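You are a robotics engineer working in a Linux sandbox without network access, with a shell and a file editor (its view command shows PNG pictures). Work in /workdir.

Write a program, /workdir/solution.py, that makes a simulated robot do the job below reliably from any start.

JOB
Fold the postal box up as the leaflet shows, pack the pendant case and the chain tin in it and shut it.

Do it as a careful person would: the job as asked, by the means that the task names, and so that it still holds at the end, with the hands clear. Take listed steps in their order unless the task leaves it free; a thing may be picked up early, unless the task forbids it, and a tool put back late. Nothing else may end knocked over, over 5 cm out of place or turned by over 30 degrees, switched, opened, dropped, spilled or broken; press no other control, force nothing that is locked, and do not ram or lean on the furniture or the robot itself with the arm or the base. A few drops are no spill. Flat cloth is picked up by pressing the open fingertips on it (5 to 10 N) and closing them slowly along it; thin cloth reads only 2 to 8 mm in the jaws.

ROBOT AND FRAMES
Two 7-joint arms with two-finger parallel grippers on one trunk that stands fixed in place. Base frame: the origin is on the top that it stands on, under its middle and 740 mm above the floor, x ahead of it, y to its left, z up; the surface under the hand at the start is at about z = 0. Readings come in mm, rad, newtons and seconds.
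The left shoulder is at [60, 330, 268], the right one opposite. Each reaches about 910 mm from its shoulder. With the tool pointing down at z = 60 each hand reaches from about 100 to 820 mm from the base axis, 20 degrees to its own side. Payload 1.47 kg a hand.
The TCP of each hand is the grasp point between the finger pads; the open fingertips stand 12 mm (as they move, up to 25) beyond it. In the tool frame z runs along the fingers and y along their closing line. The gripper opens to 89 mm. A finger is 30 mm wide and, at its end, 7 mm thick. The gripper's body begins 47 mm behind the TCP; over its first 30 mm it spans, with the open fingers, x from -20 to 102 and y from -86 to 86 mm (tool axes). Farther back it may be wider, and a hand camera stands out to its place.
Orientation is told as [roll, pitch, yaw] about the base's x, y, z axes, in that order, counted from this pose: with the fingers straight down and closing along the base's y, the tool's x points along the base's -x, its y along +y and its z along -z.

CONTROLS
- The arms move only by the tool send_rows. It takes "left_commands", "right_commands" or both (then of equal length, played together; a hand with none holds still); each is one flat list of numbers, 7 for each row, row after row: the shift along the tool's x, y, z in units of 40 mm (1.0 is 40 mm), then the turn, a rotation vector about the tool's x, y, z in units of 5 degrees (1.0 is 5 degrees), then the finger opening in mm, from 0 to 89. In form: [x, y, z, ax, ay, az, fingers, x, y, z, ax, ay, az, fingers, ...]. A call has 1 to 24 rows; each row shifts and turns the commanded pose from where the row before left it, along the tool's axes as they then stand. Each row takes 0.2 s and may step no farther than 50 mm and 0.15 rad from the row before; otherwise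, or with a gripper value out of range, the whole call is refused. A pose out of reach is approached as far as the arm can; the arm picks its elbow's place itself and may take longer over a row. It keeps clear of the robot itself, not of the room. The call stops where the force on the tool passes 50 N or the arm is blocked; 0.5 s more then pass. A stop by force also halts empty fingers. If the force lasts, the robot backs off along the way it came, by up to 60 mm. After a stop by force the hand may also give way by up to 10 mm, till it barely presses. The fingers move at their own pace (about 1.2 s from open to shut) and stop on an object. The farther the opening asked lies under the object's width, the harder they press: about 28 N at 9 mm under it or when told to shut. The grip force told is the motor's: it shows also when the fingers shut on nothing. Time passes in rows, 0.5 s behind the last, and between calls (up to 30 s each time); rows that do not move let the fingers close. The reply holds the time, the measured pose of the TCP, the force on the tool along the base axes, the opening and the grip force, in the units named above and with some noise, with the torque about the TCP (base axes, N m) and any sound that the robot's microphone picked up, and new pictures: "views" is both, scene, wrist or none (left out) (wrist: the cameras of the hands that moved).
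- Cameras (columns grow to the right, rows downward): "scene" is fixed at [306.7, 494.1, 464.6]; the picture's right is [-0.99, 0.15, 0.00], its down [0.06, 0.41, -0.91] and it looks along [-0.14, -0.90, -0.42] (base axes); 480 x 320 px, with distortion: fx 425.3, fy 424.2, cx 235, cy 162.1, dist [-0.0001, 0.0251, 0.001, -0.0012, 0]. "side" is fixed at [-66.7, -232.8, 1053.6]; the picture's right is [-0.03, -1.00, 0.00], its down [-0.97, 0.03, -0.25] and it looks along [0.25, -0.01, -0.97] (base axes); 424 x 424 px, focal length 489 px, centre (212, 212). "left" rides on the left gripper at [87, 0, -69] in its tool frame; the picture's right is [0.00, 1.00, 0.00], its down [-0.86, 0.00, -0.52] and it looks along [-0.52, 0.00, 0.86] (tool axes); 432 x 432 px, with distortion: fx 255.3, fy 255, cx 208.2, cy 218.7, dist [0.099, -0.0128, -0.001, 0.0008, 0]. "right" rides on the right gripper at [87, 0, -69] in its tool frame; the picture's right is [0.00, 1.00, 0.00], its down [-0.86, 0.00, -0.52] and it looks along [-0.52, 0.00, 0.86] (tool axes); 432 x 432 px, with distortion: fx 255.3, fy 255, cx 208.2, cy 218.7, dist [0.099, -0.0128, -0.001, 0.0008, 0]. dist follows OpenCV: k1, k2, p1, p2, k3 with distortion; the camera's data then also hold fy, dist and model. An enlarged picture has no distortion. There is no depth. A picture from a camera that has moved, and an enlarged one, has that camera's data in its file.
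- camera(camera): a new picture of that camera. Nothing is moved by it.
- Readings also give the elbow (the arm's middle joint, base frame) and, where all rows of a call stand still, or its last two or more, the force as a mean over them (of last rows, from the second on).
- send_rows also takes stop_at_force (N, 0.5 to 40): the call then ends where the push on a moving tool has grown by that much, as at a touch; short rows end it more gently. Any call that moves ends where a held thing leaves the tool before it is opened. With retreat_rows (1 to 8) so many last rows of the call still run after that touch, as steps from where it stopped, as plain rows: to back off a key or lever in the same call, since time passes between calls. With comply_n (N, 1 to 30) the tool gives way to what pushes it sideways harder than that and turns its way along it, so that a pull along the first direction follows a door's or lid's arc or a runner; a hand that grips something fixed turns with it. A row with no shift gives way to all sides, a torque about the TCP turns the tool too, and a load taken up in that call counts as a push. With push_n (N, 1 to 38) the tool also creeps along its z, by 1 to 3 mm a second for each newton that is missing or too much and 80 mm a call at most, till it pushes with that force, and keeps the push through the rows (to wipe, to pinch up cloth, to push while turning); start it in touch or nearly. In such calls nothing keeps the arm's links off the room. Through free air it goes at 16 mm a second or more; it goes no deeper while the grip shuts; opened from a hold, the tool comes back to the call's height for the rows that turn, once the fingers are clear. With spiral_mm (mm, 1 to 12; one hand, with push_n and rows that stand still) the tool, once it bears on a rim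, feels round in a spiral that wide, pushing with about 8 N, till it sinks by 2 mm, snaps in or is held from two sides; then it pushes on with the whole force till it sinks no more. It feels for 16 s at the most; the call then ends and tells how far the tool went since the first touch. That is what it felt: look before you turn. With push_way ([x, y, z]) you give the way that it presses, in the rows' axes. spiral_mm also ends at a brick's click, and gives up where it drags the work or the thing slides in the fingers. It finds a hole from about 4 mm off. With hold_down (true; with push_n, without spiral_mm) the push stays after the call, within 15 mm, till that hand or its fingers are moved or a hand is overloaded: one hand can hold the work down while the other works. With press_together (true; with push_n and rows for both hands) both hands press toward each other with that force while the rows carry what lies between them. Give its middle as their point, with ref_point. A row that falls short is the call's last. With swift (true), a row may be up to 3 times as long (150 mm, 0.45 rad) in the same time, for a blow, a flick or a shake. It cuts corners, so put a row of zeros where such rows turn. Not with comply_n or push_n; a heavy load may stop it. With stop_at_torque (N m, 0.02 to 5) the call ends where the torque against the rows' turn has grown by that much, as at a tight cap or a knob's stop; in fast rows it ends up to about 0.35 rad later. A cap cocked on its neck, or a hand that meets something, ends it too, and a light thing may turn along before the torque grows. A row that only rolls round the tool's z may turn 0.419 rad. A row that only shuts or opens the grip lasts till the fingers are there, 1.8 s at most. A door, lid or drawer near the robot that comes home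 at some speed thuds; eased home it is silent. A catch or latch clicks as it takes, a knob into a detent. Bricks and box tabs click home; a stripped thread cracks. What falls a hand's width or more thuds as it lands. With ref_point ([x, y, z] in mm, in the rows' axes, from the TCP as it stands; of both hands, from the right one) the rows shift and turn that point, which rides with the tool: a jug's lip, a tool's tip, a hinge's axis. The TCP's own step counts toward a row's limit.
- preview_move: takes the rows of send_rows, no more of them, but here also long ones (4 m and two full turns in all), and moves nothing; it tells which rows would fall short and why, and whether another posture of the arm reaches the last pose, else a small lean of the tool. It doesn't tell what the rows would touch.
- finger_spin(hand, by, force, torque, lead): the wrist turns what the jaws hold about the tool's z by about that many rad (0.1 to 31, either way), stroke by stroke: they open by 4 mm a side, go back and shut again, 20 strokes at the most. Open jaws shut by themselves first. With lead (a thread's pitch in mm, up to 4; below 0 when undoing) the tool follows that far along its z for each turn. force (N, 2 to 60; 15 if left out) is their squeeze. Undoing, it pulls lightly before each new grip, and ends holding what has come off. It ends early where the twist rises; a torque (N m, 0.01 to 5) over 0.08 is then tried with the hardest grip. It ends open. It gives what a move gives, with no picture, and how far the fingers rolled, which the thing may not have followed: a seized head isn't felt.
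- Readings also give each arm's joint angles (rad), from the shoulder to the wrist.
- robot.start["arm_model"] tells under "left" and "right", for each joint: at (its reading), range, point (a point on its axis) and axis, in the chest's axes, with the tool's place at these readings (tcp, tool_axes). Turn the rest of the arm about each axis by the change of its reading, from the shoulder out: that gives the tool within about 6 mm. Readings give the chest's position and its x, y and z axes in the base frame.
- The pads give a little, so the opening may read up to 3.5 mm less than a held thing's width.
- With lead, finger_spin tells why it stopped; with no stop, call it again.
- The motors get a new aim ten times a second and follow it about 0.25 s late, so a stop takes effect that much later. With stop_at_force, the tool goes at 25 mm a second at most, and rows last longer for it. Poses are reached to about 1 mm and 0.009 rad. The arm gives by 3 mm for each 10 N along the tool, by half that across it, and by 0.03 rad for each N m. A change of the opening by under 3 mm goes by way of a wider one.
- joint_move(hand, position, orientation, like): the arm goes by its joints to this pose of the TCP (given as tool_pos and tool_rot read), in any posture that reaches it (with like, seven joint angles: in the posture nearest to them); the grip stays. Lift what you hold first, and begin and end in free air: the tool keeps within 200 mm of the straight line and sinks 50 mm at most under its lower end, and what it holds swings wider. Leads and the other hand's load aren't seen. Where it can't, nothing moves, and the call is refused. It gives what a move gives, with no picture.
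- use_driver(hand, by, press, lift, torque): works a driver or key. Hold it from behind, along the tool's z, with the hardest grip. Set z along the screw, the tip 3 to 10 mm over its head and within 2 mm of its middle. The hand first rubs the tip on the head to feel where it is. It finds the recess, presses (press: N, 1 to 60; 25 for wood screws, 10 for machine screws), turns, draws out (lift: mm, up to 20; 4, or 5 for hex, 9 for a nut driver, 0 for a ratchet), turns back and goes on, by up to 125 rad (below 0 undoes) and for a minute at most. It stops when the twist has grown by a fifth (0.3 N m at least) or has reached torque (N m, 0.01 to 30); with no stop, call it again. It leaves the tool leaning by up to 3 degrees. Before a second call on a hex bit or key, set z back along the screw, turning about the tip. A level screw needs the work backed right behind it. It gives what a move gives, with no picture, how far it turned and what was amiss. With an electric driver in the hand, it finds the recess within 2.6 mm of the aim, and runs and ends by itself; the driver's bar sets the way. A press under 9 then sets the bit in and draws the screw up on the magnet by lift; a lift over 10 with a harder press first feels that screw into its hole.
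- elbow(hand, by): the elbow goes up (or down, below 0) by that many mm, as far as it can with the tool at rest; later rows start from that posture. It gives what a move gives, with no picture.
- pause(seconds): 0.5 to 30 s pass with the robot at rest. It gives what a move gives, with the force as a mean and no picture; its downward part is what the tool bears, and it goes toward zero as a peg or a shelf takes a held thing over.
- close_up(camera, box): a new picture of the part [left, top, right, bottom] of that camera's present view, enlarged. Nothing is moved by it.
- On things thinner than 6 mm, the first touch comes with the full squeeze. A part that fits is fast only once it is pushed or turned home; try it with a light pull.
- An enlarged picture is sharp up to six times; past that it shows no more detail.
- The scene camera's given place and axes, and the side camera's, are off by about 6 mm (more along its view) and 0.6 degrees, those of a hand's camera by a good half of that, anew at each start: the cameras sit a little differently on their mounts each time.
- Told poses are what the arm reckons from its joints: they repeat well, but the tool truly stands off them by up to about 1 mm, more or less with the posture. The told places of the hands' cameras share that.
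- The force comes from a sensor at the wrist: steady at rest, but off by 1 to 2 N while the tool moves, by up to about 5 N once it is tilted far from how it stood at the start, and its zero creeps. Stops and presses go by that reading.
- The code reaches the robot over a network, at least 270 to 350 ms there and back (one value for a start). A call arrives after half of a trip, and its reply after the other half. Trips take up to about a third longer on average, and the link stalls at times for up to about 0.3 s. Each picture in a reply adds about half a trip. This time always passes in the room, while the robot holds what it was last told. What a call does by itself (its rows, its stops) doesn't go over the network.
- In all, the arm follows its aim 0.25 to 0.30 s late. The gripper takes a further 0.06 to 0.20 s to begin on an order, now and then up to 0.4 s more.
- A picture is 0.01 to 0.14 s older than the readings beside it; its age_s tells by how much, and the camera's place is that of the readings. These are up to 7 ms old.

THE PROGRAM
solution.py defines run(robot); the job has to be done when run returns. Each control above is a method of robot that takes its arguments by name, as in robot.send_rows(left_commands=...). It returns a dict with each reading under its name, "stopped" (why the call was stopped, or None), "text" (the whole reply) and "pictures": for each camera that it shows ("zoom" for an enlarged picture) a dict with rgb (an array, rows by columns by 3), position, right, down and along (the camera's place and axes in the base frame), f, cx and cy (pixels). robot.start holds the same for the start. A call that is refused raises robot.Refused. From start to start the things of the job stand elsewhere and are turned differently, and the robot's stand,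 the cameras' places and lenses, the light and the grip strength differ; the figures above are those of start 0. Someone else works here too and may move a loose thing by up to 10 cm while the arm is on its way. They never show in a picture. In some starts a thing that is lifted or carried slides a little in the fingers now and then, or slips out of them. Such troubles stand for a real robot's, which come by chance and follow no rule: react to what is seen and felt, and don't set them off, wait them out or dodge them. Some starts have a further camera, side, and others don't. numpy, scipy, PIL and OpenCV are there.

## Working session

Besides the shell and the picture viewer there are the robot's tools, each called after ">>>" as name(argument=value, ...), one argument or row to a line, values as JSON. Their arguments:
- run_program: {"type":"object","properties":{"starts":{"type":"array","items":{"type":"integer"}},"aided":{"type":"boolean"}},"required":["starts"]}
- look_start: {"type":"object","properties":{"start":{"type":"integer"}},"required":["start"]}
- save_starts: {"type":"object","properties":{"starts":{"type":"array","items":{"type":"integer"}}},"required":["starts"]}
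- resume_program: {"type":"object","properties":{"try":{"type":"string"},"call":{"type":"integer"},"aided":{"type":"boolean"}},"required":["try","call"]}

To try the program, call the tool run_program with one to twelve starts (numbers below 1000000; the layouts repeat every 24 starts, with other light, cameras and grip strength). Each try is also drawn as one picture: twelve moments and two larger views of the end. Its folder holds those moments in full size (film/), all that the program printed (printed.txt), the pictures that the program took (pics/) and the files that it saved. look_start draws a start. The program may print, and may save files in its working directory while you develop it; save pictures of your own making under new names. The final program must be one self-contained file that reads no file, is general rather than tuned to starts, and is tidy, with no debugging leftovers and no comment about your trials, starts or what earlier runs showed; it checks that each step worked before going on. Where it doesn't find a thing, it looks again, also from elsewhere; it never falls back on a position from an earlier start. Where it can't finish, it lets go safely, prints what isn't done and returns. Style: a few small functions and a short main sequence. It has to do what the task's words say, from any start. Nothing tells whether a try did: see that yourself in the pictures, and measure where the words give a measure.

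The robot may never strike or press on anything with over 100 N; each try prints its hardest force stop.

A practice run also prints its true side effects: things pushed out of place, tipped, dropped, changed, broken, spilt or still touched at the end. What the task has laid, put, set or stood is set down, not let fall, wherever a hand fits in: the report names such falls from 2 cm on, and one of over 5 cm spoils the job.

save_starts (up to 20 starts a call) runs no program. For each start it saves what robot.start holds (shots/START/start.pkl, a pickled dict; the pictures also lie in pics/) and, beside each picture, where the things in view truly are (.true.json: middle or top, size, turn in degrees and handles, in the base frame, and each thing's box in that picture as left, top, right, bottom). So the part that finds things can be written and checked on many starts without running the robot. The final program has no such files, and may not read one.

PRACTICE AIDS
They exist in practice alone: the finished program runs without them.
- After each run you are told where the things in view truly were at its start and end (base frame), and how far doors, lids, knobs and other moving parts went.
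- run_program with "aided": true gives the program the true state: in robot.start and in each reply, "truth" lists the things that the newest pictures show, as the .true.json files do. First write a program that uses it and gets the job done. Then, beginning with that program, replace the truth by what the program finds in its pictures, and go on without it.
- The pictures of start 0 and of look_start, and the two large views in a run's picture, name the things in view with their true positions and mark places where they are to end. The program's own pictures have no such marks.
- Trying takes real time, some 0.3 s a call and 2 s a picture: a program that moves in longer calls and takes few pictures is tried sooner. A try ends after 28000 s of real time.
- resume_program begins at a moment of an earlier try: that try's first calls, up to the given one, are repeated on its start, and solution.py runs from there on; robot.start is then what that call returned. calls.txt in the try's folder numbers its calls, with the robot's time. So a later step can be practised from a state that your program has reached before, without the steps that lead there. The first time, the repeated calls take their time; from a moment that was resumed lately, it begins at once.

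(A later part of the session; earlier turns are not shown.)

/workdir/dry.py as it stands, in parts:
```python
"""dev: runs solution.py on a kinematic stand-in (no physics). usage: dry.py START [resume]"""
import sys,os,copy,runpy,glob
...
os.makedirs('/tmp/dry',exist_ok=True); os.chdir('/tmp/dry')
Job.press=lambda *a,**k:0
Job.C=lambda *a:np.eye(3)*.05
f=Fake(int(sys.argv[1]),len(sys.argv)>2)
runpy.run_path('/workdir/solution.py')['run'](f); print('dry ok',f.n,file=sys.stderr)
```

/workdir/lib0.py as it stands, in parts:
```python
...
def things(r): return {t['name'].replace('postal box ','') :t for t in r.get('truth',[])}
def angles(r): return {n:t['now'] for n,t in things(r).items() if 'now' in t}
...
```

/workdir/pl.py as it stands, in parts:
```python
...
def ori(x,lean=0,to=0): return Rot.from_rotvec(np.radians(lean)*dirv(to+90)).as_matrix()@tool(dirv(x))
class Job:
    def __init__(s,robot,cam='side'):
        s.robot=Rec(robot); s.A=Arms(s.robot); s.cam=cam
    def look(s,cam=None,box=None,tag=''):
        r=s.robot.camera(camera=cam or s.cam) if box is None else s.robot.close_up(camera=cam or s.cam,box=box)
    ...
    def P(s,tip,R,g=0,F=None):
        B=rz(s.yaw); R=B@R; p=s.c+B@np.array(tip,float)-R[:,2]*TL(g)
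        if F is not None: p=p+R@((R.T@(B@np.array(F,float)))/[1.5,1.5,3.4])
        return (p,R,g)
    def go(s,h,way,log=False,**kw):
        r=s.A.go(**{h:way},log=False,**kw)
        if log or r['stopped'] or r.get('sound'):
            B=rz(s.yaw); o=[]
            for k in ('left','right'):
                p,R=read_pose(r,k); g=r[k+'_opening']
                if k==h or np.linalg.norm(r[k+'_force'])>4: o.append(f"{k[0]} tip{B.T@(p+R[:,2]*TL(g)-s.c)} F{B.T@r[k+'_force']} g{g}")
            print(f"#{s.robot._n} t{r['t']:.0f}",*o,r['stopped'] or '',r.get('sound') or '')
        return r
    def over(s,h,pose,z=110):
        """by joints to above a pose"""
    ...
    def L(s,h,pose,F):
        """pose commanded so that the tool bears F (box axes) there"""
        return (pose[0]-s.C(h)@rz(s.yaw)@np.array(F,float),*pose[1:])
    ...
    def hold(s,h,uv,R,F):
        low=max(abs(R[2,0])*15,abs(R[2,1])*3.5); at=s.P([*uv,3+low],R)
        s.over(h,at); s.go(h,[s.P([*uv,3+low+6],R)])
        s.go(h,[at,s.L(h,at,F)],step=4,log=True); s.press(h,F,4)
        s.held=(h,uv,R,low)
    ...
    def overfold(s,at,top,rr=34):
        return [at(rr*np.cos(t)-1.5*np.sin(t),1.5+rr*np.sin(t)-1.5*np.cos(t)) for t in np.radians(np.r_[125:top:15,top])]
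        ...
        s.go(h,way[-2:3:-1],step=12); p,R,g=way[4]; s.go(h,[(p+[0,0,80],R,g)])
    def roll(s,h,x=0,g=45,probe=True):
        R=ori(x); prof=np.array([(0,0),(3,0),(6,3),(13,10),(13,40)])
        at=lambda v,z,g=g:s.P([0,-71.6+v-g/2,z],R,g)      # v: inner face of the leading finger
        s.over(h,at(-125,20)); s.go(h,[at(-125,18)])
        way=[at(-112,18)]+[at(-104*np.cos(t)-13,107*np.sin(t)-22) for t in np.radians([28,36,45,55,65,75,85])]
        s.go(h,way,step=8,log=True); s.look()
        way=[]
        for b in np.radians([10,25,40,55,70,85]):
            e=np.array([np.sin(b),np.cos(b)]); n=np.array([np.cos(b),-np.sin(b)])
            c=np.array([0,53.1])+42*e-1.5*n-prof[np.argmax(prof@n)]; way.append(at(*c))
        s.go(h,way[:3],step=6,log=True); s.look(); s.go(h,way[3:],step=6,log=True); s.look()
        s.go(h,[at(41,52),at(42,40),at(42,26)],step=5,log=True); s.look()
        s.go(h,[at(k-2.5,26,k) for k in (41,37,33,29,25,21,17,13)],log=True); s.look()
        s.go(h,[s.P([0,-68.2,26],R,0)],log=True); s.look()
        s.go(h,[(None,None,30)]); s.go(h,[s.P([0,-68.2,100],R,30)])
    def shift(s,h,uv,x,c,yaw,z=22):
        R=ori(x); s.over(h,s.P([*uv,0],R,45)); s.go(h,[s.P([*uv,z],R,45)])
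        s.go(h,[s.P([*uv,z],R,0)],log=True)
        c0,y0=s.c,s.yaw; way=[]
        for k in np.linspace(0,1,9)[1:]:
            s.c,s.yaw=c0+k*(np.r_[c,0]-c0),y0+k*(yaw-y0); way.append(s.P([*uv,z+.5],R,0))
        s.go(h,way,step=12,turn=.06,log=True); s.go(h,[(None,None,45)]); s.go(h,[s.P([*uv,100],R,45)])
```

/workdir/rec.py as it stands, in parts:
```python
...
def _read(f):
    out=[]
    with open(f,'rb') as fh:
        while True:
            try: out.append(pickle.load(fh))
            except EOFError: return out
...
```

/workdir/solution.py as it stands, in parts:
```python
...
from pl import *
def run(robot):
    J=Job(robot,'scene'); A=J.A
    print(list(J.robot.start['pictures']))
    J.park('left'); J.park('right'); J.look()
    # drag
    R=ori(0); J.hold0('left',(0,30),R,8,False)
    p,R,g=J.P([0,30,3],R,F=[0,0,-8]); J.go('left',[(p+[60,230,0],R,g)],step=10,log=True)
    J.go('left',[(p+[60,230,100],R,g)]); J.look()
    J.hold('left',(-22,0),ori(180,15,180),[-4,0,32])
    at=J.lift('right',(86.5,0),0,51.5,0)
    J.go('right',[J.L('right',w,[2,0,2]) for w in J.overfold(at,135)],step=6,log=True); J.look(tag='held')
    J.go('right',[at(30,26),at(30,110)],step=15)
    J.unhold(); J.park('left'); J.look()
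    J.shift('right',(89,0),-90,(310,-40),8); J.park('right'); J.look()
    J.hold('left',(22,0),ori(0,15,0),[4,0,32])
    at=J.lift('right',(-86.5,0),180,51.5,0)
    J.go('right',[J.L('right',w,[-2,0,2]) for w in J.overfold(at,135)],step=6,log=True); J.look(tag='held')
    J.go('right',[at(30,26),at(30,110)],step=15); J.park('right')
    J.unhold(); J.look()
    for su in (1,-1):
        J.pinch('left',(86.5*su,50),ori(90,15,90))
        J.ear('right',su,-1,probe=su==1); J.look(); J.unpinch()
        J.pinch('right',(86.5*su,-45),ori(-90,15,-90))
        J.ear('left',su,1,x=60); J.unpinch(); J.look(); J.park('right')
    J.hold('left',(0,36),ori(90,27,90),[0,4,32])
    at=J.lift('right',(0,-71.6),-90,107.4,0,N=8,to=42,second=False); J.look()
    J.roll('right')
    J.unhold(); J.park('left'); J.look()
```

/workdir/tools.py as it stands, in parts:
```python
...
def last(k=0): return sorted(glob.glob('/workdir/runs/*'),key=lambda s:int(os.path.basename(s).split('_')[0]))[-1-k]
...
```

>>> resume_program(
  try="runs/015_start19",
  call=10,
  aided=true,
)

```text
start 19: the program ran to its end; ended at 328 s after 156 calls; force stops 0; side effects: none; picture: runs/021_start19/film.png
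truly, at the start (base frame, mm): postal box middle [247.0, -236.0, 2.0], turned 24.0 degrees; pendant case middle [55.0, -698.0, 19.0], turned -161.0 degrees; postal box inside top [247.0, -235.0, 3.0], turned 24.0 degrees; chain tin middle [25.0, -609.0, 18.0], turned -161.0 degrees; postal box right back ear middle [311.0, -103.0, 2.0], turned to 0.0 degrees (shut 90.0, open 0.0); postal box right side middle [350.0, -192.0, 2.0], turned to -0.0 degrees (shut 90.0, open 0.0); postal box right lid wing middle [263.0, -20.0, 2.0], turned to 0.0 degrees (shut 90.0, open 0.0); order board middle [40.0, -654.0, 5.0], turned -161.0 degrees; postal box right front ear middle [389.0, -281.0, 2.0], turned to -0.0 degrees (shut 90.0, open 0.0); postal box back wall middle [209.0, -147.0, 2.0], turned to -0.0 degrees (shut 90.0, open 0.0); postal box lid middle [172.0, -63.0, 2.0], turned to 0.0 degrees (shut 90.0, open 0.0); postal box leaflet middle [561.0, -379.0, 133.0], turned -98.0 degrees; postal box lid flap middle [137.0, 17.0, 2.0], turned to 0.0 degrees (shut 90.0, open 0.0); postal box front wall middle [286.0, -326.0, 2.0], turned to -0.0 degrees (shut 90.0, open 0.0); postal box wall top middle [298.0, -352.0, 2.0], turned to -0.0 degrees (shut 90.0, open 0.0); polishing cloth middle [336.0, 296.0, 17.0], its own corners [[271.0, 356.0, 12.0], [249.0, 283.0, 10.0], [399.0, 276.0, 1.0], [387.0, 393.0, 1.0]], 25% lying open
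truly, at the end (base frame, mm): postal box middle [311.0, -41.0, 2.0], turned 8.0 degrees; pendant case middle [55.0, -698.0, 19.0], turned -161.0 degrees; postal box inside top [310.0, -39.0, 3.0], turned 8.0 degrees; chain tin middle [25.0, -609.0, 18.0], turned -161.0 degrees; postal box right front ear middle [388.0, -107.0, 35.0], turned to 74.6 degrees (shut 90.0, open 0.0); postal box left front ear middle [253.0, -125.0, 35.0], turned to 74.3 degrees (shut 90.0, open 0.0); postal box front wall middle [324.0, -137.0, 6.0], turned to 9.2 degrees (shut 90.0, open 0.0); postal box wall top middle [327.0, -165.0, 10.0], turned to -0.3 degrees (shut 90.0, open 0.0); postal box inner wall middle [331.0, -193.0, 15.0], turned to -0.0 degrees (shut 90.0, open 0.0); postal box right side middle [405.0, -28.0, 26.0], turned to 70.6 degrees (shut 90.0, open 0.0); postal box left side middle [217.0, -53.0, 26.0], turned to 71.4 degrees (shut 90.0, open 0.0); postal box right back ear middle [369.0, 43.0, 35.0], turned to 75.9 degrees (shut 90.0, open 0.0); postal box left back ear middle [232.0, 26.0, 34.0], turned to 72.8 degrees (shut 90.0, open 0.0); postal box back wall middle [298.0, 56.0, 2.0], turned to 0.1 degrees (shut 90.0, open 0.0); polishing cloth middle [338.0, 297.0, 17.0], its own corners [[271.0, 356.0, 14.0], [249.0, 281.0, 11.0], [402.0, 280.0, 1.0], [387.0, 395.0, 1.0]], 25% lying open; postal box lid flap middle [274.0, 233.0, 2.0], turned to 0.0 degrees (shut 90.0, open 0.0)
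truly, parts that move: postal box right back ear turns from 90 (shut) to 0 (open) degrees: 0 at the start, -1.3 to 148.1 on the way, 75.9 at the end; postal box right side turns from 90 (shut) to 0 (open) degrees: -0 at the start, -0 to 135.1 on the way, 70.6 at the end; postal box right lid wing turns from 90 (shut) to 0 (open) degrees: 0 at the start, 0 to 0.2 on the way, 0.1 at the end; postal box right front ear turns from 90 (shut) to 0 (open) degrees: -0 at the start, -1.3 to 142.9 on the way, 74.6 at the end; postal box back wall turns from 90 (shut) to 0 (open) degrees: -0 at the start, -0 to 0.3 on the way, 0.1 at the end; postal box lid turns from 90 (shut) to 0 (open) degrees: 0 at the start, -0.3 to 0 on the way, -0.1 at the end; postal box lid flap turns from 90 (shut) to 0 (open) degrees: 0 at the start, 0 to 0 on the way, 0 at the end; postal box front wall turns from 90 (shut) to 0 (open) degrees: -0 at the start, -0 to 32.4 on the way, 9.2 at the end
310.4 -39.8] 7.7 tilt 0 lbe=-1 lfe=-1 ls=71 rbe=1 rfe=75 rs=90
#84 t171 r tip[ 86.2 -44.6  24.4] F[-1.3 -0.   1.7] g2.9  
#90 t185 l tip[54.7 43.3 15.7] F[-0.9  0.4  0.3] g0.0  
  [95]  [308.1 -39.9] 7.2 tilt 0 lbe=-1 lfe=-1 ls=70 rbe=76 rfe=75 rs=71
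!! posture 97 left [1.13, -0.38, -0.04, 2.79, 0.16, 0.49, 2.66]
#102 t207 l tip[-86.1  49.5  24.4] F[ 0.8 -0.2  2.1] g3.2  
#108 t224 r tip[-50.1 -45.9  15.2] F[ 0.5 -1.1  0.4] g0.0  
  [111]  [308.5 -40.1] 7.4 tilt 0 lfe=75 ls=90 rbe=76 rfe=75 rs=71
#118 t240 r tip[-86.3 -44.5  24.1] F[0.6 0.4 2.7] g2.9  
#124 t254 l tip[-48.5  46.3  15.9] F[ 0.   1.  -0.1] g0.0  
  [129]  [311.2 -40.3] 7.7 tilt 0 lbe=73 lfe=74 ls=72 rbe=76 rfe=75 rs=71
#135 t274 l tip[ 0.  35.8  9.2] F[-1.4  5.3 36.5] g0.0  
#136 t275 l tip[ 0.  35.7  9.2] F[ 0.7  4.9 31.4] g0.0  
#140 t284 l tip[-0.  35.5  9.2] F[ 1.   3.8 30.4] g0.0 r tip[  -0.7 -203.2   -0.3] F[-1.9 -1.5  8.7] g0.0  
#141 t286 l tip[-0.1 35.5  9.2] F[ 0.5  4.2 31.1] g0.0 r tip[  -0.2 -193.8   -0.2] F[-0.4 -5.   3.9] g0.0  
#142 t287 l tip[-0.1 35.5  9.2] F[ 0.4  4.5 31.2] g0.0 r tip[  -0.3 -193.9   -0.2] F[-0.7 -7.7  4.3] g0.0  
#143 t289 l tip[-0.1 34.9  9.2] F[ 0.3  4.5 31.4] g0.0 r tip[  -1.1 -166.8   70.8] F[ 0.5 -2.2  0. ] g0.0  
  [145]  [311.2 -40.8] 7.6 tilt 0 fw=9 lbe=73 lfe=74 ls=71 rbe=76 rfe=75 rs=71
#149 t304 l tip[ 0.1 35.7  9.3] F[ 0.4  4.1 30.9] g0.0 r tip[   0.3 -116.    84.7] F[-0.3  0.2  0.3] g45.1  
  [150]  [311.2 -40.8] 7.6 tilt 0 fw=9 lbe=73 lfe=74 ls=71 rbe=76 rfe=75 rs=71
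#151 t306 l tip[ 0.1 35.7  9.3] F[ 0.5  3.8 31.2] g0.0 r tip[  0.1 -81.6  75.8] F[0.2 0.5 1. ] g45.1  
  [152]  [311.2 -40.8] 7.6 tilt 0 fw=9 lbe=73 lfe=74 ls=71 rbe=76 rfe=75 rs=71
#153 t309 l tip[ 0.1 35.6  9.3] F[ 0.3  4.  31. ] g0.0 r tip[ -0.1 -55.6  57.6] F[0.1 0.3 0.5] g45.1  
  [154]  [311.2 -41.1] 7.6 tilt 0 fw=9 lbe=73 lfe=74 ls=71 rbe=76 rfe=75 rs=71
#155 t312 l tip[ 0.1 36.   9.3] F[ 0.6  3.8 30.7] g0.0 r tip[ -0.  -52.3  25.9] F[0.1 0.3 0.2] g45.1  
  [156]  [311.2 -41.3] 7.6 tilt 0 fw=9 lbe=73 lfe=74 ls=71 rbe=76 rfe=75 rs=71
#157 t315 l tip[ 0.1 36.   9.3] F[ 0.6  3.7 31.3] g0.0 r tip[  0.1 -67.9  25.7] F[-0.2  0.5  0.5] g12.8  
  [158]  [311.2 -41.3] 7.6 tilt 0 fw=9 lbe=73 lfe=74 ls=71 rbe=76 rfe=75 rs=71
#159 t317 l tip[ 0.1 36.   9.3] F[ 0.8  3.6 30.8] g0.0 r tip[ -0.5 -68.6  25.2] F[-0.1  0.   0.2] g0.0  
  [160]  [311.2 -41.3] 7.6 tilt 0 fw=9 lbe=73 lfe=74 ls=71 rbe=76 rfe=75 rs=71
  [166]  [310.6 -40.8] 7.6 tilt 0 fw=9 lbe=73 lfe=74 ls=71 rbe=76 rfe=75 rs=71
```

```bash
cd /workdir; head -42 runs/021*/printed.txt | sed -e 's/ g0.0//g' | cut -c1-120; grep -n "" runs/021*/calls.txt | sed -n '135,137p'
```

```text
resume check 24.5 None []
  [10]  [ 289.3 -116.9] 25.3 tilt 0 
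#14 t34 l tip[-21.9   0.2   5.8] F[-2.6  0.9 30.2]  
#18 t43 l tip[-21.9   0.2   5.8] F[-2.4  0.7 30.5] r tip[160.3  -0.4  -0.2] F[-2.9 -0.2  7. ]  
#19 t44 l tip[-21.9   0.2   5.8] F[-2.5  1.  30.3] r tip[152.5  -0.1   0. ] F[7.5 0.6 4.5]  
#20 t46 l tip[-21.9   0.2   5.8] F[-2.4  0.8 30.2] r tip[152.5  -0.1   0.1] F[10.4 -1.4  3.2]  
#21 t48 l tip[-21.1   0.1   5.8] F[-2.5  0.8 30.2] r tip[143.   -0.1  31.6] F[10.8  0.9  3.9]  
#22 t51 l tip[-21.1   0.1   5.8] F[-2.7  0.6 30. ] r tip[151.5  -0.4   2.3] F[3.7 0.6 1.3]  
#23 t55 l tip[-21.1   0.1   5.8] F[-2.8  0.4 30. ] r tip[104.   -0.3  27.5] F[3.  1.6 1.1]  
#24 t58 l tip[-21.1   0.1   5.8] F[-2.7  0.7 30.2] r tip[78.3 -0.2 27.3] F[ 5.1 -0.2  2.3]  
  [25] held [ 289.2 -116.8] 25.3 tilt 0 rbe=-1 rfe=-1 rs=135
  [30]  [ 289.2 -116.1] 25.3 tilt 0 rbe=-1 rfe=-1 rs=70
#34 t77 r tip[88.5  0.4 23. ] F[-1.   0.2  3.5] g2.9  
#35 t79 r tip[89.1 -0.2 22.9] F[-0.3 -1.   2. ] g3.2  
  [40]  [311. -40.] 8.0 tilt 0 rbe=-1 rfe=-1
#43 t95 l tip[22.4  0.   5.7] F[ 1.8  1.8 30.6]  
#47 t104 l tip[22.3  0.   5.7] F[ 1.4  1.5 30.8] r tip[-161.9   -1.1   -0.4] F[-0.7 -1.9  6.1]  
#48 t106 l tip[22.3 -0.1  5.7] F[ 1.5  1.7 30.7] r tip[-152.5    0.3   -0.2] F[-6.9 -0.2  2.2]  
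#49 t107 l tip[22.3  0.   5.7] F[ 1.6  1.6 30.7] r tip[-152.4    0.2   -0.2] F[-10.   -2.2   4.7]  
#50 t108 l tip[22.4 -0.   5.7] F[ 1.5  1.5 30.5] r tip[-152.4    0.2   -0.1] F[-11.5  -0.2   1.7]  
#51 t110 l tip[21.4 -0.1  5.7] F[ 1.8  1.6 30.5] r tip[-142.9   -0.    31.4] F[-10.2   0.8   3.1]  
#52 t113 l tip[21.4 -0.1  5.7] F[ 1.9  1.3 30.5] r tip[-151.9    0.7    3.3] F[-5.7  0.2  1.6]  
#53 t116 l tip[21.8 -0.2  5.7] F[ 2.4  1.2 30.2] r tip[-103.5   -0.2   25.5] F[-4.4  0.2  1.4]  
#54 t118 l tip[21.8 -0.2  5.7] F[ 2.5  1.3 30.1] r tip[-78.7  -0.9  25.7] F[-6.8 -1.2  3.6]  
  [55] held [311.4 -40.2] 8.3 tilt 0 lbe=-3 lfe=-3 ls=136 rbe=-1 rfe=-1 rs=70
  [60]  [310.8 -40.1] 8.0 tilt 0 lbe=-1 lfe=-1 ls=71 rbe=-1 rfe=-1 rs=70
#65 t139 l tip[85.9 49.7 24.1] F[-0.5 -0.1  1.3] g2.9  
#69 t148 r tip[  74.9 -111.4   15.6] F[ 0.7 -0.5  0.5]  
  [70]  [309.5 -39.1] 7.4 tilt 0 lbe=-1 lfe=-1 ls=71 rbe=1 rfe=33 rs=90
#71 t152 r tip[ 46.6 -78.3  15.6] F[ 0.1 -1.3  0.3]  
  [72]  [310.  -39.3] 7.5 tilt 0 lbe=-1 lfe=-1 ls=71 rbe=1 rfe=100 rs=90
#73 t154 r tip[ 51.  -46.3  16.1] F[-0.8 -1.1  0.6]  
  [74]  [310.4 -39.8] 7.7 tilt 0 lbe=-1 lfe=-1 ls=71 rbe=1 rfe=143 rs=90
  [77]  [310.4 -39.8] 7.7 tilt 0 lbe=-1 lfe=-1 ls=71 rbe=1 rfe=75 rs=90
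#84 t171 r tip[ 86.2 -44.6  24.4] F[-1.3 -0.   1.7] g2.9  
#90 t185 l tip[54.7 43.3 15.7] F[-0.9  0.4  0.3]  
  [95]  [308.1 -39.9] 7.2 tilt 0 lbe=-1 lfe=-1 ls=70 rbe=76 rfe=75 rs=71
!! posture 97 left [1.13, -0.38, -0.04, 2.79, 0.16, 0.49, 2.66]
#102 t207 l tip[-86.1  49.5  24.4] F[ 0.8 -0.2  2.1] g3.2  
#108 t224 r tip[-50.1 -45.9  15.2] F[ 0.5 -1.1  0.4]  
  [111]  [308.5 -40.1] 7.4 tilt 0 lfe=75 ls=90 rbe=76 rfe=75 rs=71
#118 t240 r tip[-86.3 -44.5  24.1] F[0.6 0.4 2.7] g2.9  
135:135 274.0 s send_rows
136:136 275.1 s send_rows
137:137 277.2 s send_rows
```

```bash
cd /workdir
python3 - <<'E'
s=open('pl.py').read()
s=s.replace("s.over(h,at(-125,20)); s.go(h,[at(-125,18)])","s.over(h,at(-112,50)); s.go(h,[at(-112,52)])")
s=s.replace("way=[at(-112,18)]+[at(-104*np.cos(t)-13,107*np.sin(t)-22) for t in np.radians([28,36,45,55,65,75,85])]","way=[at(-92,52)]+[at(-106*np.cos(t)-13,107*np.sin(t)-22) for t in np.radians([48,56,65,75,85])]")
open('pl.py','w').write(s)
s=open('solution.py').read()
s=s.replace("second=False); J.look()\n","""second=False)
    o=np.array([0,-1,0])
    J.go('right',[at(115,4),J.L('right',at(105,4),5*o)],step=6,log=True)
    J.go('right',[J.L('right',at(107*np.cos(t),min(45,107*np.sin(t)-14)),4*o) for t in np.radians([18,26,34,45,60,75])]+[at(1,45)],step=6,log=True); J.look()
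    J.go('right',[at(50,45),at(100,45),at(100,110)],step=15); J.look()
""")
open('solution.py','w').write(s)
E
echo 21 136 > resume.txt; python3 dry.py 19 r >/dev/null
```

```text
Traceback (most recent call last):
  File "/workdir/dry.py", line 46, in <module>
    runpy.run_path('/workdir/solution.py')['run'](f); print('dry ok',f.n,file=sys.stderr)
    ~~~~~~~~~~~~~~~~~~~~~~~~~~~~~~~~~~~~~~~~~~~~~^^^
  File "/workdir/solution.py", line 14, in run
    J.go('right',[J.L('right',w,[2,0,2]) for w in J.overfold(at,135)],step=6,log=True); J.look(tag='held')
                                                                                        ~~~~~~^^^^^^^^^^^^
  File "/workdir/pl.py", line 25, in look
    r=s.robot.camera(camera=cam or s.cam) if box is None else s.robot.close_up(camera=cam or s.cam,box=box)
      ~~~~~~~~~~~~~~^^^^^^^^^^^^^^^^^^^^^
  File "/workdir/rec.py", line 28, in call
    if n!=name: sys.stdout=s._out; raise RuntimeError(f'replay differs at {s._n}: {n} vs {name}')
                                   ^^^^^^^^^^^^^^^^^^^^^^^^^^^^^^^^^^^^^^^^^^^^^^^^^^^^^^^^^^^^^^
RuntimeError: replay differs at 24: send_rows vs camera
```

```bash
cd /workdir; python3 - <<'E'
s=open('dry.py').read()
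s=s.replace("Job.press=lambda *a,**k:0\nJob.C=lambda *a:np.eye(3)*.05\n","_p,_C=Job.press,Job.C\nJob.press=lambda s,*a,**k:_p(s,*a,**k) if s.robot._old else 0\nJob.C=lambda s,h:_C(s,h) if s.robot._old else np.eye(3)*.05\n")
open('dry.py','w').write(s)
E
python3 dry.py 19 r >/dev/null
```

```text
!! posture 97 left [1.13, -0.38, -0.04, 2.79, 0.16, 0.49, 2.66]
dry ok 34
```

>>> resume_program(
  try="runs/021_start19",
  call=136,
  aided=true,
)

```text
start 19: the program ran to its end; ended at 351 s after 35 calls; force stops 0; side effects: post box inner is still touched; picture: runs/022_start19/film.png
truly, at the start (base frame, mm): postal box middle [247.0, -236.0, 2.0], turned 24.0 degrees; pendant case middle [55.0, -698.0, 19.0], turned -161.0 degrees; postal box inside top [247.0, -235.0, 3.0], turned 24.0 degrees; chain tin middle [25.0, -609.0, 18.0], turned -161.0 degrees; postal box right back ear middle [311.0, -103.0, 2.0], turned to 0.0 degrees (shut 90.0, open 0.0); postal box right side middle [350.0, -192.0, 2.0], turned to -0.0 degrees (shut 90.0, open 0.0); postal box right lid wing middle [263.0, -20.0, 2.0], turned to 0.0 degrees (shut 90.0, open 0.0); order board middle [40.0, -654.0, 5.0], turned -161.0 degrees; postal box right front ear middle [389.0, -281.0, 2.0], turned to -0.0 degrees (shut 90.0, open 0.0); postal box back wall middle [209.0, -147.0, 2.0], turned to -0.0 degrees (shut 90.0, open 0.0); postal box lid middle [172.0, -63.0, 2.0], turned to 0.0 degrees (shut 90.0, open 0.0); postal box leaflet middle [561.0, -379.0, 133.0], turned -98.0 degrees; postal box lid flap middle [137.0, 17.0, 2.0], turned to 0.0 degrees (shut 90.0, open 0.0); postal box front wall middle [286.0, -326.0, 2.0], turned to -0.0 degrees (shut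 90.0, open 0.0); postal box wall top middle [298.0, -352.0, 2.0], turned to -0.0 degrees (shut 90.0, open 0.0); polishing cloth middle [336.0, 296.0, 17.0], its own corners [[271.0, 356.0, 12.0], [249.0, 283.0, 10.0], [399.0, 276.0, 1.0], [387.0, 393.0, 1.0]], 25% lying open
truly, at the end (base frame, mm): postal box middle [308.0, -27.0, 2.0], turned 8.0 degrees; pendant case middle [55.0, -698.0, 19.0], turned -161.0 degrees; postal box inside top [308.0, -25.0, 3.0], turned 8.0 degrees; chain tin middle [25.0, -609.0, 18.0], turned -161.0 degrees; postal box inner wall middle [321.0, -118.0, 77.0], turned to 5.4 degrees (shut 90.0, open 0.0); postal box wall top middle [321.0, -123.0, 49.0], turned to 36.3 degrees (shut 90.0, open 0.0); postal box front wall middle [320.0, -111.0, 24.0], turned to 59.2 degrees (shut 90.0, open 0.0); postal box left front ear middle [250.0, -110.0, 35.0], turned to 76.4 degrees (shut 90.0, open 0.0); postal box right front ear middle [387.0, -92.0, 35.0], turned to 76.2 degrees (shut 90.0, open 0.0); postal box left side middle [214.0, -40.0, 26.0], turned to 69.8 degrees (shut 90.0, open 0.0); postal box right side middle [403.0, -14.0, 26.0], turned to 69.5 degrees (shut 90.0, open 0.0); postal box right back ear middle [367.0, 57.0, 35.0], turned to 75.8 degrees (shut 90.0, open 0.0); postal box left back ear middle [229.0, 40.0, 35.0], turned to 72.5 degrees (shut 90.0, open 0.0); postal box back wall middle [296.0, 69.0, 2.0], turned to 0.0 degrees (shut 90.0, open 0.0); polishing cloth middle [337.0, 299.0, 18.0], its own corners [[271.0, 360.0, 13.0], [248.0, 282.0, 12.0], [402.0, 280.0, 1.0], [387.0, 396.0, 1.0]], 25% lying open; postal box lid flap middle [272.0, 247.0, 2.0], turned to 0.0 degrees (shut 90.0, open 0.0)
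truly, parts that move: postal box right back ear turns from 90 (shut) to 0 (open) degrees: 0 at the start, -1.3 to 148.1 on the way, 75.8 at the end; postal box right side turns from 90 (shut) to 0 (open) degrees: -0 at the start, -0 to 135.1 on the way, 69.5 at the end; postal box right lid wing turns from 90 (shut) to 0 (open) degrees: 0 at the start, 0 to 0.2 on the way, 0.1 at the end; postal box right front ear turns from 90 (shut) to 0 (open) degrees: -0 at the start, -1.3 to 142.9 on the way, 76.2 at the end; postal box back wall turns from 90 (shut) to 0 (open) degrees: -0 at the start, -0 to 0.3 on the way, 0 at the end; postal box lid turns from 90 (shut) to 0 (open) degrees: 0 at the start, -0.3 to 0 on the way, -0 at the end; postal box lid flap turns from 90 (shut) to 0 (open) degrees: 0 at the start, 0 to 0 on the way, 0 at the end; postal box front wall turns from 90 (shut) to 0 (open) degrees: -0 at the start, -0 to 98.6 on the way, 59.2 at the end
resume check 275.1 275.1 [[0.1, 0.0, 0.1], [0.0, 0.0, 0.3]]
!! posture 97 left [1.13, -0.38, -0.04, 2.79, 0.16, 0.49, 2.66]
#136 t275 l tip[ 0.  35.7  9.2] F[ 0.7  4.9 31.4] g0.0  
#140 t288 l tip[-0.  35.4  9.3] F[ 0.3  4.3 31.2] g0.0 r tip[  -0.9 -202.7   -0.4] F[-2.6 -0.1  6.5] g0.0  
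#141 t290 l tip[-0.  35.4  9.3] F[ 0.5  4.3 30.9] g0.0 r tip[  -0.4 -193.9   -0.1] F[-0.4 -4.7  4.1] g0.0  
#142 t291 l tip[-0.  35.4  9.3] F[ 0.5  4.3 31.1] g0.0 r tip[  -0.4 -193.8   -0.1] F[-0.6 -7.2  4.5] g0.0  
#143 t293 l tip[-0.  34.7  9.3] F[ 0.3  4.6 31.1] g0.0 r tip[  -0.5 -167.    70.9] F[-0.8 -4.3  1.7] g0.0  
#145 t298 l tip[-0.  34.6  9.3] F[ 0.4  4.4 31. ] g0.0 r tip[  -0.3 -193.4    3.4] F[-0.1 -6.1  1. ] g0.0  
#147 t305 l tip[-0.  34.7  9.3] F[ 0.6  4.2 31.1] g0.0 r tip[ -0.1 -89.4  44.5] F[ 0.7 -3.4  0.9] g0.0  
  [148]  [311.2 -40.8] 7.6 tilt 0 fw=90 iw=2 lbe=73 lfe=94 ls=67 rbe=76 rfe=94 rs=67 wt=17
  [150]  [311.2 -40.8] 7.6 tilt 0 fw=44 iw=2 lbe=73 lfe=74 ls=67 rbe=76 rfe=75 rs=67 wt=18
#154 t320 l tip[-0.1 35.4  9.3] F[ 0.3  3.8 30.8] g0.0 r tip[   0.  -116.5   84.7] F[ 0.2 -0.7 -0.1] g44.8  
  [155]  [311.2 -40.9] 7.7 tilt 0 fw=75 iw=3 lbe=73 lfe=82 ls=66 rbe=76 rfe=82 rs=66 wt=22
#156 t323 l tip[-0.  35.5  9.3] F[ 0.8  3.3 30.2] g0.0 r tip[  0.  -80.6  77.1] F[ 0.2 -0.9  2.8] g44.8  
  [157]  [311.2 -41.3] 7.6 tilt 0 fw=92 iw=7 lbe=73 lfe=104 ls=66 rbe=76 rfe=104 rs=66 wt=32
#158 t326 l tip[-0.  35.7  9.3] F[ 0.5  3.7 30.7] g0.0 r tip[  1.8 -52.1  62.9] F[-0.3  0.7  6.9] g47.4  
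  [159]  [311.2 -41.3] 7.6 tilt 0 fw=99 iw=13 lbe=73 lfe=123 ls=70 rbe=76 rfe=123 rs=70 wt=44
#160 t329 l tip[-0.  35.7  9.3] F[ 0.4  3.6 30.7] g0.0 r tip[  1.9 -51.2  30.9] F[-0.3 -1.9  8.7] g48.6  
  [161]  [311.2 -41.3] 7.6 tilt 0 fw=98 iw=12 lbe=73 lfe=125 ls=71 rbe=76 rfe=125 rs=71 wt=48
#162 t332 l tip[-0.  35.6  9.3] F[ 0.6  3.3 30.8] g0.0 r tip[  2.3 -63.8  30.9] F[-0.8  3.3  7.8] g44.8  
  [163]  [311.2 -41.3] 7.6 tilt 0 fw=82 iw=16 lbe=73 lfe=106 ls=72 rbe=76 rfe=106 rs=72 wt=61
#164 t338 l tip[-0.  35.5  9.3] F[ 0.5  3.2 30.5] g0.0 r tip[  2.2 -65.   30.8] F[-0.2  1.7  7.7] g44.8  
  [165]  [311.2 -41.3] 7.6 tilt 0 fw=81 iw=16 lbe=73 lfe=106 ls=72 rbe=76 rfe=106 rs=73 wt=63
#167 t344 r tip[  1.1 -66.7  61.9] F[ 0.2 -0.3  6.5] g30.4 stopped in row 2 (right hand): the held thing left the tool; the commanded pose is now the measured one 
  [171]  [308.4 -27. ] 7.4 tilt 0 fw=59 iw=5 lbe=72 lfe=76 ls=70 rbe=76 rfe=76 rs=70 wt=36
```

```bash
cd /workdir; ls runs/022*/pics | grep png | tr '\n' ' '; python3 - <<'E'
from tools import *
from rec import _read
R=_read(last()+'/rec.pkl')
ims=[]
for i in (150,155,157,159,161,165):
    im=Image.fromarray(R[i][2]['pictures']['scene']['rgb']).crop((90,70,330,250)).resize((480,360),Image.LANCZOS); ims.append(np.array(im))
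Image.fromarray(np.vstack([np.hstack(ims[:3]),np.hstack(ims[3:])])).save('v/s.png')
from lib0 import *
for i in (157,159,161):
    t=things(R[i][2]); print({n:(t[n]['centre'],t[n]['pivot'],t[n]['now']) for n in('front wall','wall top','inner wall')})
E
```

```text
184_scene.png 186_scene.png 191_scene.png 193_scene.png 195_scene.png 197_scene.png 199_scene.png 201_scene.png 207_scene.png {'front wall': ([321.0, -111.0, 27.0], [321.0, -112.0, 2.0], 92.3), 'wall top': ([320.0, -108.0, 55.0], [320.0, -110.0, 52.0], 31.5), 'inner wall': ([318.0, -90.0, 77.0], [320.0, -106.0, 58.0], 7.1)}
{'front wall': ([320.0, -108.0, 27.0], [321.0, -112.0, 2.0], 98.6), 'wall top': ([319.0, -102.0, 54.0], [320.0, -104.0, 52.0], 43.6), 'inner wall': ([316.0, -76.0, 67.0], [319.0, -99.0, 56.0], 12.9)}
{'front wall': ([320.0, -108.0, 27.0], [321.0, -112.0, 2.0], 98.4), 'wall top': ([319.0, -102.0, 54.0], [320.0, -105.0, 52.0], 48.4), 'inner wall': ([316.0, -76.0, 65.0], [319.0, -99.0, 56.0], 12.4)}
```

View /workdir/v/s.png

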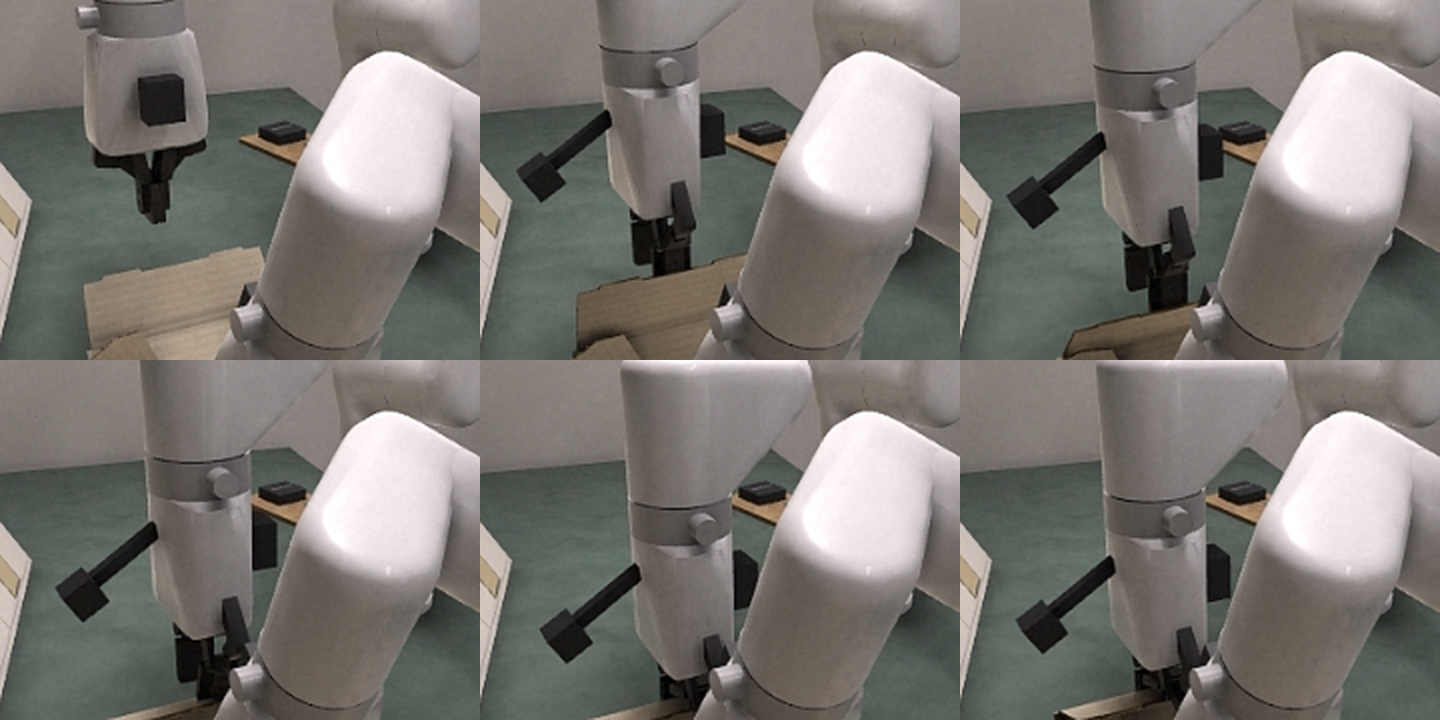

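```bash
cd /workdir
python3 - <<'E'
s=open('pl.py').read()
a=s.index("    def roll("); b=s.index("    def shift")
s=s[:a]+'''    def roll(s,h,x=0,probe=True):
        prof=np.array([(0,0),(3,0),(6,3),(13,10),(13,40)])
        def at(v,z,lean,g):      # inner tip edge of the leading finger
            l=np.radians(lean); return s.P([0,-71.6+v-g/2*np.cos(l),z-g/2*np.sin(l)],ori(x,lean,-90),g)
        d=lambda a:np.array([-np.cos(np.radians(a)),np.sin(np.radians(a))])
        def touch(psi,gam,lean=25,g=50,r=41):
            n=d(psi+gam+90); l=np.radians(lean); pr=prof@np.array([[np.cos(l),np.sin(l)],[-np.sin(l),np.cos(l)]])
            c=np.array([0,1.5])+51.6*d(psi)+6.8*d(psi+.7*gam)+r*d(psi+gam)-1.5*n-pr[np.argmax(pr@n)]
            return at(*c,lean,g)
        s.over(h,at(-112,60,25,50)); s.go(h,[at(-112,60,25,50)])
        way=[touch(*a) for a in ((45,15),(58,18),(70,22),(80,28),(84,42),(82,58),(81,74),(80,90))]
        way+=[at(37,52,20,48),at(35,40,14,44),at(31,31,9,37),at(25,25,5,29),at(18,22,2,22),at(12,22,0,15)]
        for i in (0,4,6,8,10,12):
            s.go(h,way[i:i+(4 if i==0 else 2)],step=5,turn=.04,log=True); s.look()
        s.go(h,[s.P([0,-68.2,22],ori(x),0)],log=True); s.look()
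        s.go(h,[(None,None,30)],log=True); s.go(h,[s.P([0,-68.2,100],ori(x),30)])
'''+s[b:]
s=s.replace("if log or r['stopped']","if (log and s.loud) or r['stopped']").replace("s.cam=cam\n","s.cam=cam; s.loud=True\n")
open('pl.py','w').write(s)
s=open('solution.py').read()
s=s.replace("J.overfold(at,135)],step=6,log=True); J.look(tag='held')","J.overfold(at,139)],step=6,log=True); J.look(tag='held'); J.robot.pause(seconds=HOLD.pop(0))")
s=s.replace("def run(robot):","def run(robot):\n    HOLD=[15,30]").replace("probe=su==1","top=165").replace("x=60","x=60,top=165").replace("+[at(1,45)],step=6,log=True); J.look()","+[at(8,45)],step=6,log=True); J.look()")
s=s.replace("    J.hold('left',(-22,0)","    J.loud=False\n    J.hold('left',(-22,0)").replace("    J.roll(","    J.loud=True; J.roll(")
open('solution.py','w').write(s)
E
echo 15 10 > resume.txt; python3 dry.py 19 r >/dev/null
```

```text
!! posture 92 left [1.13, -0.37, -0.03, 2.78, 0.16, 0.49, 2.68]
!! hands 7.4 call 109
dry ok 157
```

>>> resume_program(
  try="runs/015_start19",
  call=10,
  aided=true,
)

```text
start 19: the program ran to its end; ended at 396 s after 160 calls; force stops 0; side effects: none; picture: runs/023_start19/film.png
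truly, at the start (base frame, mm): postal box middle [247.0, -236.0, 2.0], turned 24.0 degrees; pendant case middle [55.0, -698.0, 19.0], turned -161.0 degrees; postal box inside top [247.0, -235.0, 3.0], turned 24.0 degrees; chain tin middle [25.0, -609.0, 18.0], turned -161.0 degrees; postal box right back ear middle [311.0, -103.0, 2.0], turned to 0.0 degrees (shut 90.0, open 0.0); postal box right side middle [350.0, -192.0, 2.0], turned to -0.0 degrees (shut 90.0, open 0.0); postal box right lid wing middle [263.0, -20.0, 2.0], turned to 0.0 degrees (shut 90.0, open 0.0); order board middle [40.0, -654.0, 5.0], turned -161.0 degrees; postal box right front ear middle [389.0, -281.0, 2.0], turned to -0.0 degrees (shut 90.0, open 0.0); postal box back wall middle [209.0, -147.0, 2.0], turned to -0.0 degrees (shut 90.0, open 0.0); postal box lid middle [172.0, -63.0, 2.0], turned to 0.0 degrees (shut 90.0, open 0.0); postal box leaflet middle [561.0, -379.0, 133.0], turned -98.0 degrees; postal box lid flap middle [137.0, 17.0, 2.0], turned to 0.0 degrees (shut 90.0, open 0.0); postal box front wall middle [286.0, -326.0, 2.0], turned to -0.0 degrees (shut 90.0, open 0.0); postal box wall top middle [298.0, -352.0, 2.0], turned to -0.0 degrees (shut 90.0, open 0.0); polishing cloth middle [336.0, 296.0, 17.0], its own corners [[271.0, 356.0, 12.0], [249.0, 283.0, 10.0], [399.0, 276.0, 1.0], [387.0, 393.0, 1.0]], 25% lying open
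truly, at the end (base frame, mm): postal box middle [312.0, -41.0, 2.0], turned 8.0 degrees; pendant case middle [55.0, -698.0, 19.0], turned -161.0 degrees; postal box inside top [312.0, -40.0, 3.0], turned 8.0 degrees; chain tin middle [25.0, -609.0, 18.0], turned -161.0 degrees; postal box inner wall middle [324.0, -126.0, 63.0], turned to 67.3 degrees (shut 90.0, open 0.0); postal box wall top middle [327.0, -145.0, 45.0], turned to 23.9 degrees (shut 90.0, open 0.0); postal box front wall middle [324.0, -128.0, 22.0], turned to 51.4 degrees (shut 90.0, open 0.0); postal box right front ear middle [383.0, -104.0, 31.0], turned to 83.0 degrees (shut 90.0, open 0.0); postal box left front ear middle [262.0, -121.0, 30.0], turned to 83.2 degrees (shut 90.0, open 0.0); postal box right side middle [402.0, -29.0, 27.0], turned to 82.1 degrees (shut 90.0, open 0.0); postal box left side middle [224.0, -54.0, 27.0], turned to 83.7 degrees (shut 90.0, open 0.0); postal box right back ear middle [364.0, 38.0, 31.0], turned to 82.0 degrees (shut 90.0, open 0.0); postal box left back ear middle [242.0, 22.0, 30.0], turned to 80.3 degrees (shut 90.0, open 0.0); postal box back wall middle [299.0, 55.0, 2.0], turned to 0.1 degrees (shut 90.0, open 0.0); polishing cloth middle [337.0, 296.0, 18.0], its own corners [[271.0, 356.0, 13.0], [249.0, 283.0, 10.0], [400.0, 279.0, 1.0], [387.0, 393.0, 1.0]], 25% lying open; postal box lid flap middle [275.0, 233.0, 2.0], turned to 0.0 degrees (shut 90.0, open 0.0)
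truly, parts that move: postal box right back ear turns from 90 (shut) to 0 (open) degrees: 0 at the start, -5.4 to 159.2 on the way, 82 at the end; postal box right side turns from 90 (shut) to 0 (open) degrees: -0 at the start, -0 to 137.2 on the way, 82.1 at the end; postal box right lid wing turns from 90 (shut) to 0 (open) degrees: 0 at the start, 0 to 0.2 on the way, 0.1 at the end; postal box right front ear turns from 90 (shut) to 0 (open) degrees: -0 at the start, -5.4 to 160.2 on the way, 83 at the end; postal box back wall turns from 90 (shut) to 0 (open) degrees: -0 at the start, -0.1 to 0.4 on the way, 0.1 at the end; postal box lid turns from 90 (shut) to 0 (open) degrees: 0 at the start, -0.4 to 0.1 on the way, -0.1 at the end; postal box lid flap turns from 90 (shut) to 0 (open) degrees: 0 at the start, 0 to 0 on the way, 0 at the end; postal box front wall turns from 90 (shut) to 0 (open) degrees: -0 at the start, -0 to 91.6 on the way, 51.4 at the end
resume check 24.5 None []
  [10]  [ 289.3 -116.9] 25.3 tilt 0 
  [25] held [ 289.2 -117. ] 25.2 tilt 0 rbe=-3 rfe=-3 rs=136
  [31]  [ 289.1 -116.3] 25.4 tilt 0 rbe=-1 rfe=-1 rs=82
  [41]  [312. -39.] 8.0 tilt 0 rbe=-1 rfe=-1
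  [55] held [313.  -39.4] 7.9 tilt 0 lbe=-8 lfe=-8 ls=139 rbe=-1 rfe=-1 rs=82
  [61]  [312.6 -38.9] 7.8 tilt 0 ls=83 rbe=-1 rfe=-1 rs=82
  [74]  [312.6 -38.9] 7.8 tilt 0 ls=83 rfe=83 rs=90
  [92]  [312.6 -39.2] 7.8 tilt 0 ls=83 rbe=82 rfe=80 rs=82
!! posture 94 left [1.12, -0.37, -0.03, 2.78, 0.16, 0.49, 2.66]
  [108]  [312.6 -39.9] 7.8 tilt 0 lfe=83 ls=90 rbe=82 rfe=80 rs=82
  [126]  [313.  -41.1] 7.9 tilt 0 lbe=80 lfe=83 ls=84 rbe=82 rfe=80 rs=82
  [144]  [313.  -41.2] 7.8 tilt 0 fw=83 iw=2 lbe=80 lfe=88 ls=82 rbe=82 rfe=88 rs=79 wt=18
  [146]  [313.  -41.2] 7.8 tilt 0 fw=40 iw=2 lbe=80 lfe=83 ls=82 rbe=82 rfe=83 rs=79 wt=18
#151 t370 l tip[ 0.  35.2  9. ] F[ 0.5  4.  35.2] g0.0 r tip[  0.  -98.5  72.6] F[-0.9 -1.3  0.4] g49.6  
  [152]  [313.  -41.7] 7.8 tilt 0 fw=81 iw=4 lbe=80 lfe=88 ls=81 rbe=82 rfe=87 rs=79 wt=24
#153 t373 l tip[ 0.  35.7  9. ] F[ 0.6  3.5 35. ] g0.0 r tip[  0.5 -69.5  74.4] F[ 0.3 -1.4  2.7] g49.9  
  [154]  [313.  -41.7] 7.8 tilt 0 fw=91 iw=8 lbe=80 lfe=95 ls=81 rbe=82 rfe=96 rs=79 wt=33
#155 t375 l tip[ 0.1 35.7  9. ] F[ 0.5  3.9 35.3] g0.0 r tip[  0.6 -57.4  56.9] F[-1.1 -1.7  6. ] g50.9  
  [156]  [313.  -41.9] 8.0 tilt 0 fw=92 iw=39 lbe=80 lfe=99 ls=81 rbe=82 rfe=97 rs=79 wt=35
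#157 t378 l tip[ 0.1 35.8  9.1] F[ 0.3  3.9 34.9] g0.0 r tip[  0.7 -55.   39.5] F[-2.2  0.8 10.6] g45.1  
  [158]  [313.  -41.9] 8.0 tilt 0 fw=91 iw=86 lbe=80 lfe=93 ls=82 rbe=82 rfe=93 rs=82 wt=27
#159 t381 l tip[ 0.2 35.8  9.1] F[ 0.6  3.7 34.6] g0.0 r tip[  1.2 -57.2  32.7] F[-7.5 -0.7 22.4] g30.7  
  [160]  [313.  -41.9] 8.0 tilt 0 fw=91 iw=103 lbe=80 lfe=92 ls=84 rbe=82 rfe=92 rs=84 wt=32
#161 t383 l tip[ 0.2 35.7  9.1] F[ 0.2  3.6 35.1] g0.0 r tip[  1.9 -60.9  26.6] F[-1.6  8.8  9.9] g25.6  
  [162]  [313.  -41.9] 8.0 tilt 0 fw=89 iw=112 lbe=80 lfe=90 ls=86 rbe=82 rfe=90 rs=86 wt=39
#163 t384 l tip[ 0.2 35.7  9.1] F[-0.2  3.8 35.1] g0.0 r tip[  2.  -64.   24.3] F[0.2 6.6 5.1] g18.9  
  [164]  [313.  -42.1] 8.0 tilt 0 fw=90 iw=119 lbe=80 lfe=90 ls=87 rbe=82 rfe=90 rs=87 wt=46
#165 t387 l tip[ 0.2 35.7  9.1] F[ 0.1  3.6 34.9] g0.0 r tip[  1.8 -67.   23.7] F[-0.5  2.5  2.1] g30.1  
  [170]  [312.4 -41.4] 7.7 tilt 0 fw=51 iw=67 lbe=80 lfe=83 ls=84 rbe=82 rfe=83 rs=82 wt=24
```

```bash
cd /workdir; python3 - <<'E'
from tools import *
from rec import _read
from lib0 import *
R=_read(last()+'/rec.pkl')
for i in (161,163,165,167):
    n,k,r=R[i]; print(i,n,np.reshape(k['right_commands'],(-1,7))[:,6],r['t'],r['right_opening'],r['right_grasp_force'],r['stopped'])
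print(R[165][2]['text'][:900])
print(angles(R[166][2]))
ims=[]
for i in (154,156,158,160,164,166):
    im=Image.fromarray(R[i][2]['pictures']['scene']['rgb']).crop((110,110,270,230)).resize((480,360),Image.LANCZOS); ims.append(np.array(im))
Image.fromarray(np.vstack([np.hstack(ims[:3]),np.hstack(ims[3:])])).save('v/s.png')
E
```

```text
161 send_rows [22. 22. 15.] 382.9 25.6 18.8 None
163 send_rows [0.] 384.4 18.9 19.1 None
165 send_rows [30.] 387.2 30.1 1.2 NoneTraceback (most recent call last):
  File "<stdin>", line 6, in <module>
KeyError: 'right_commands'
```

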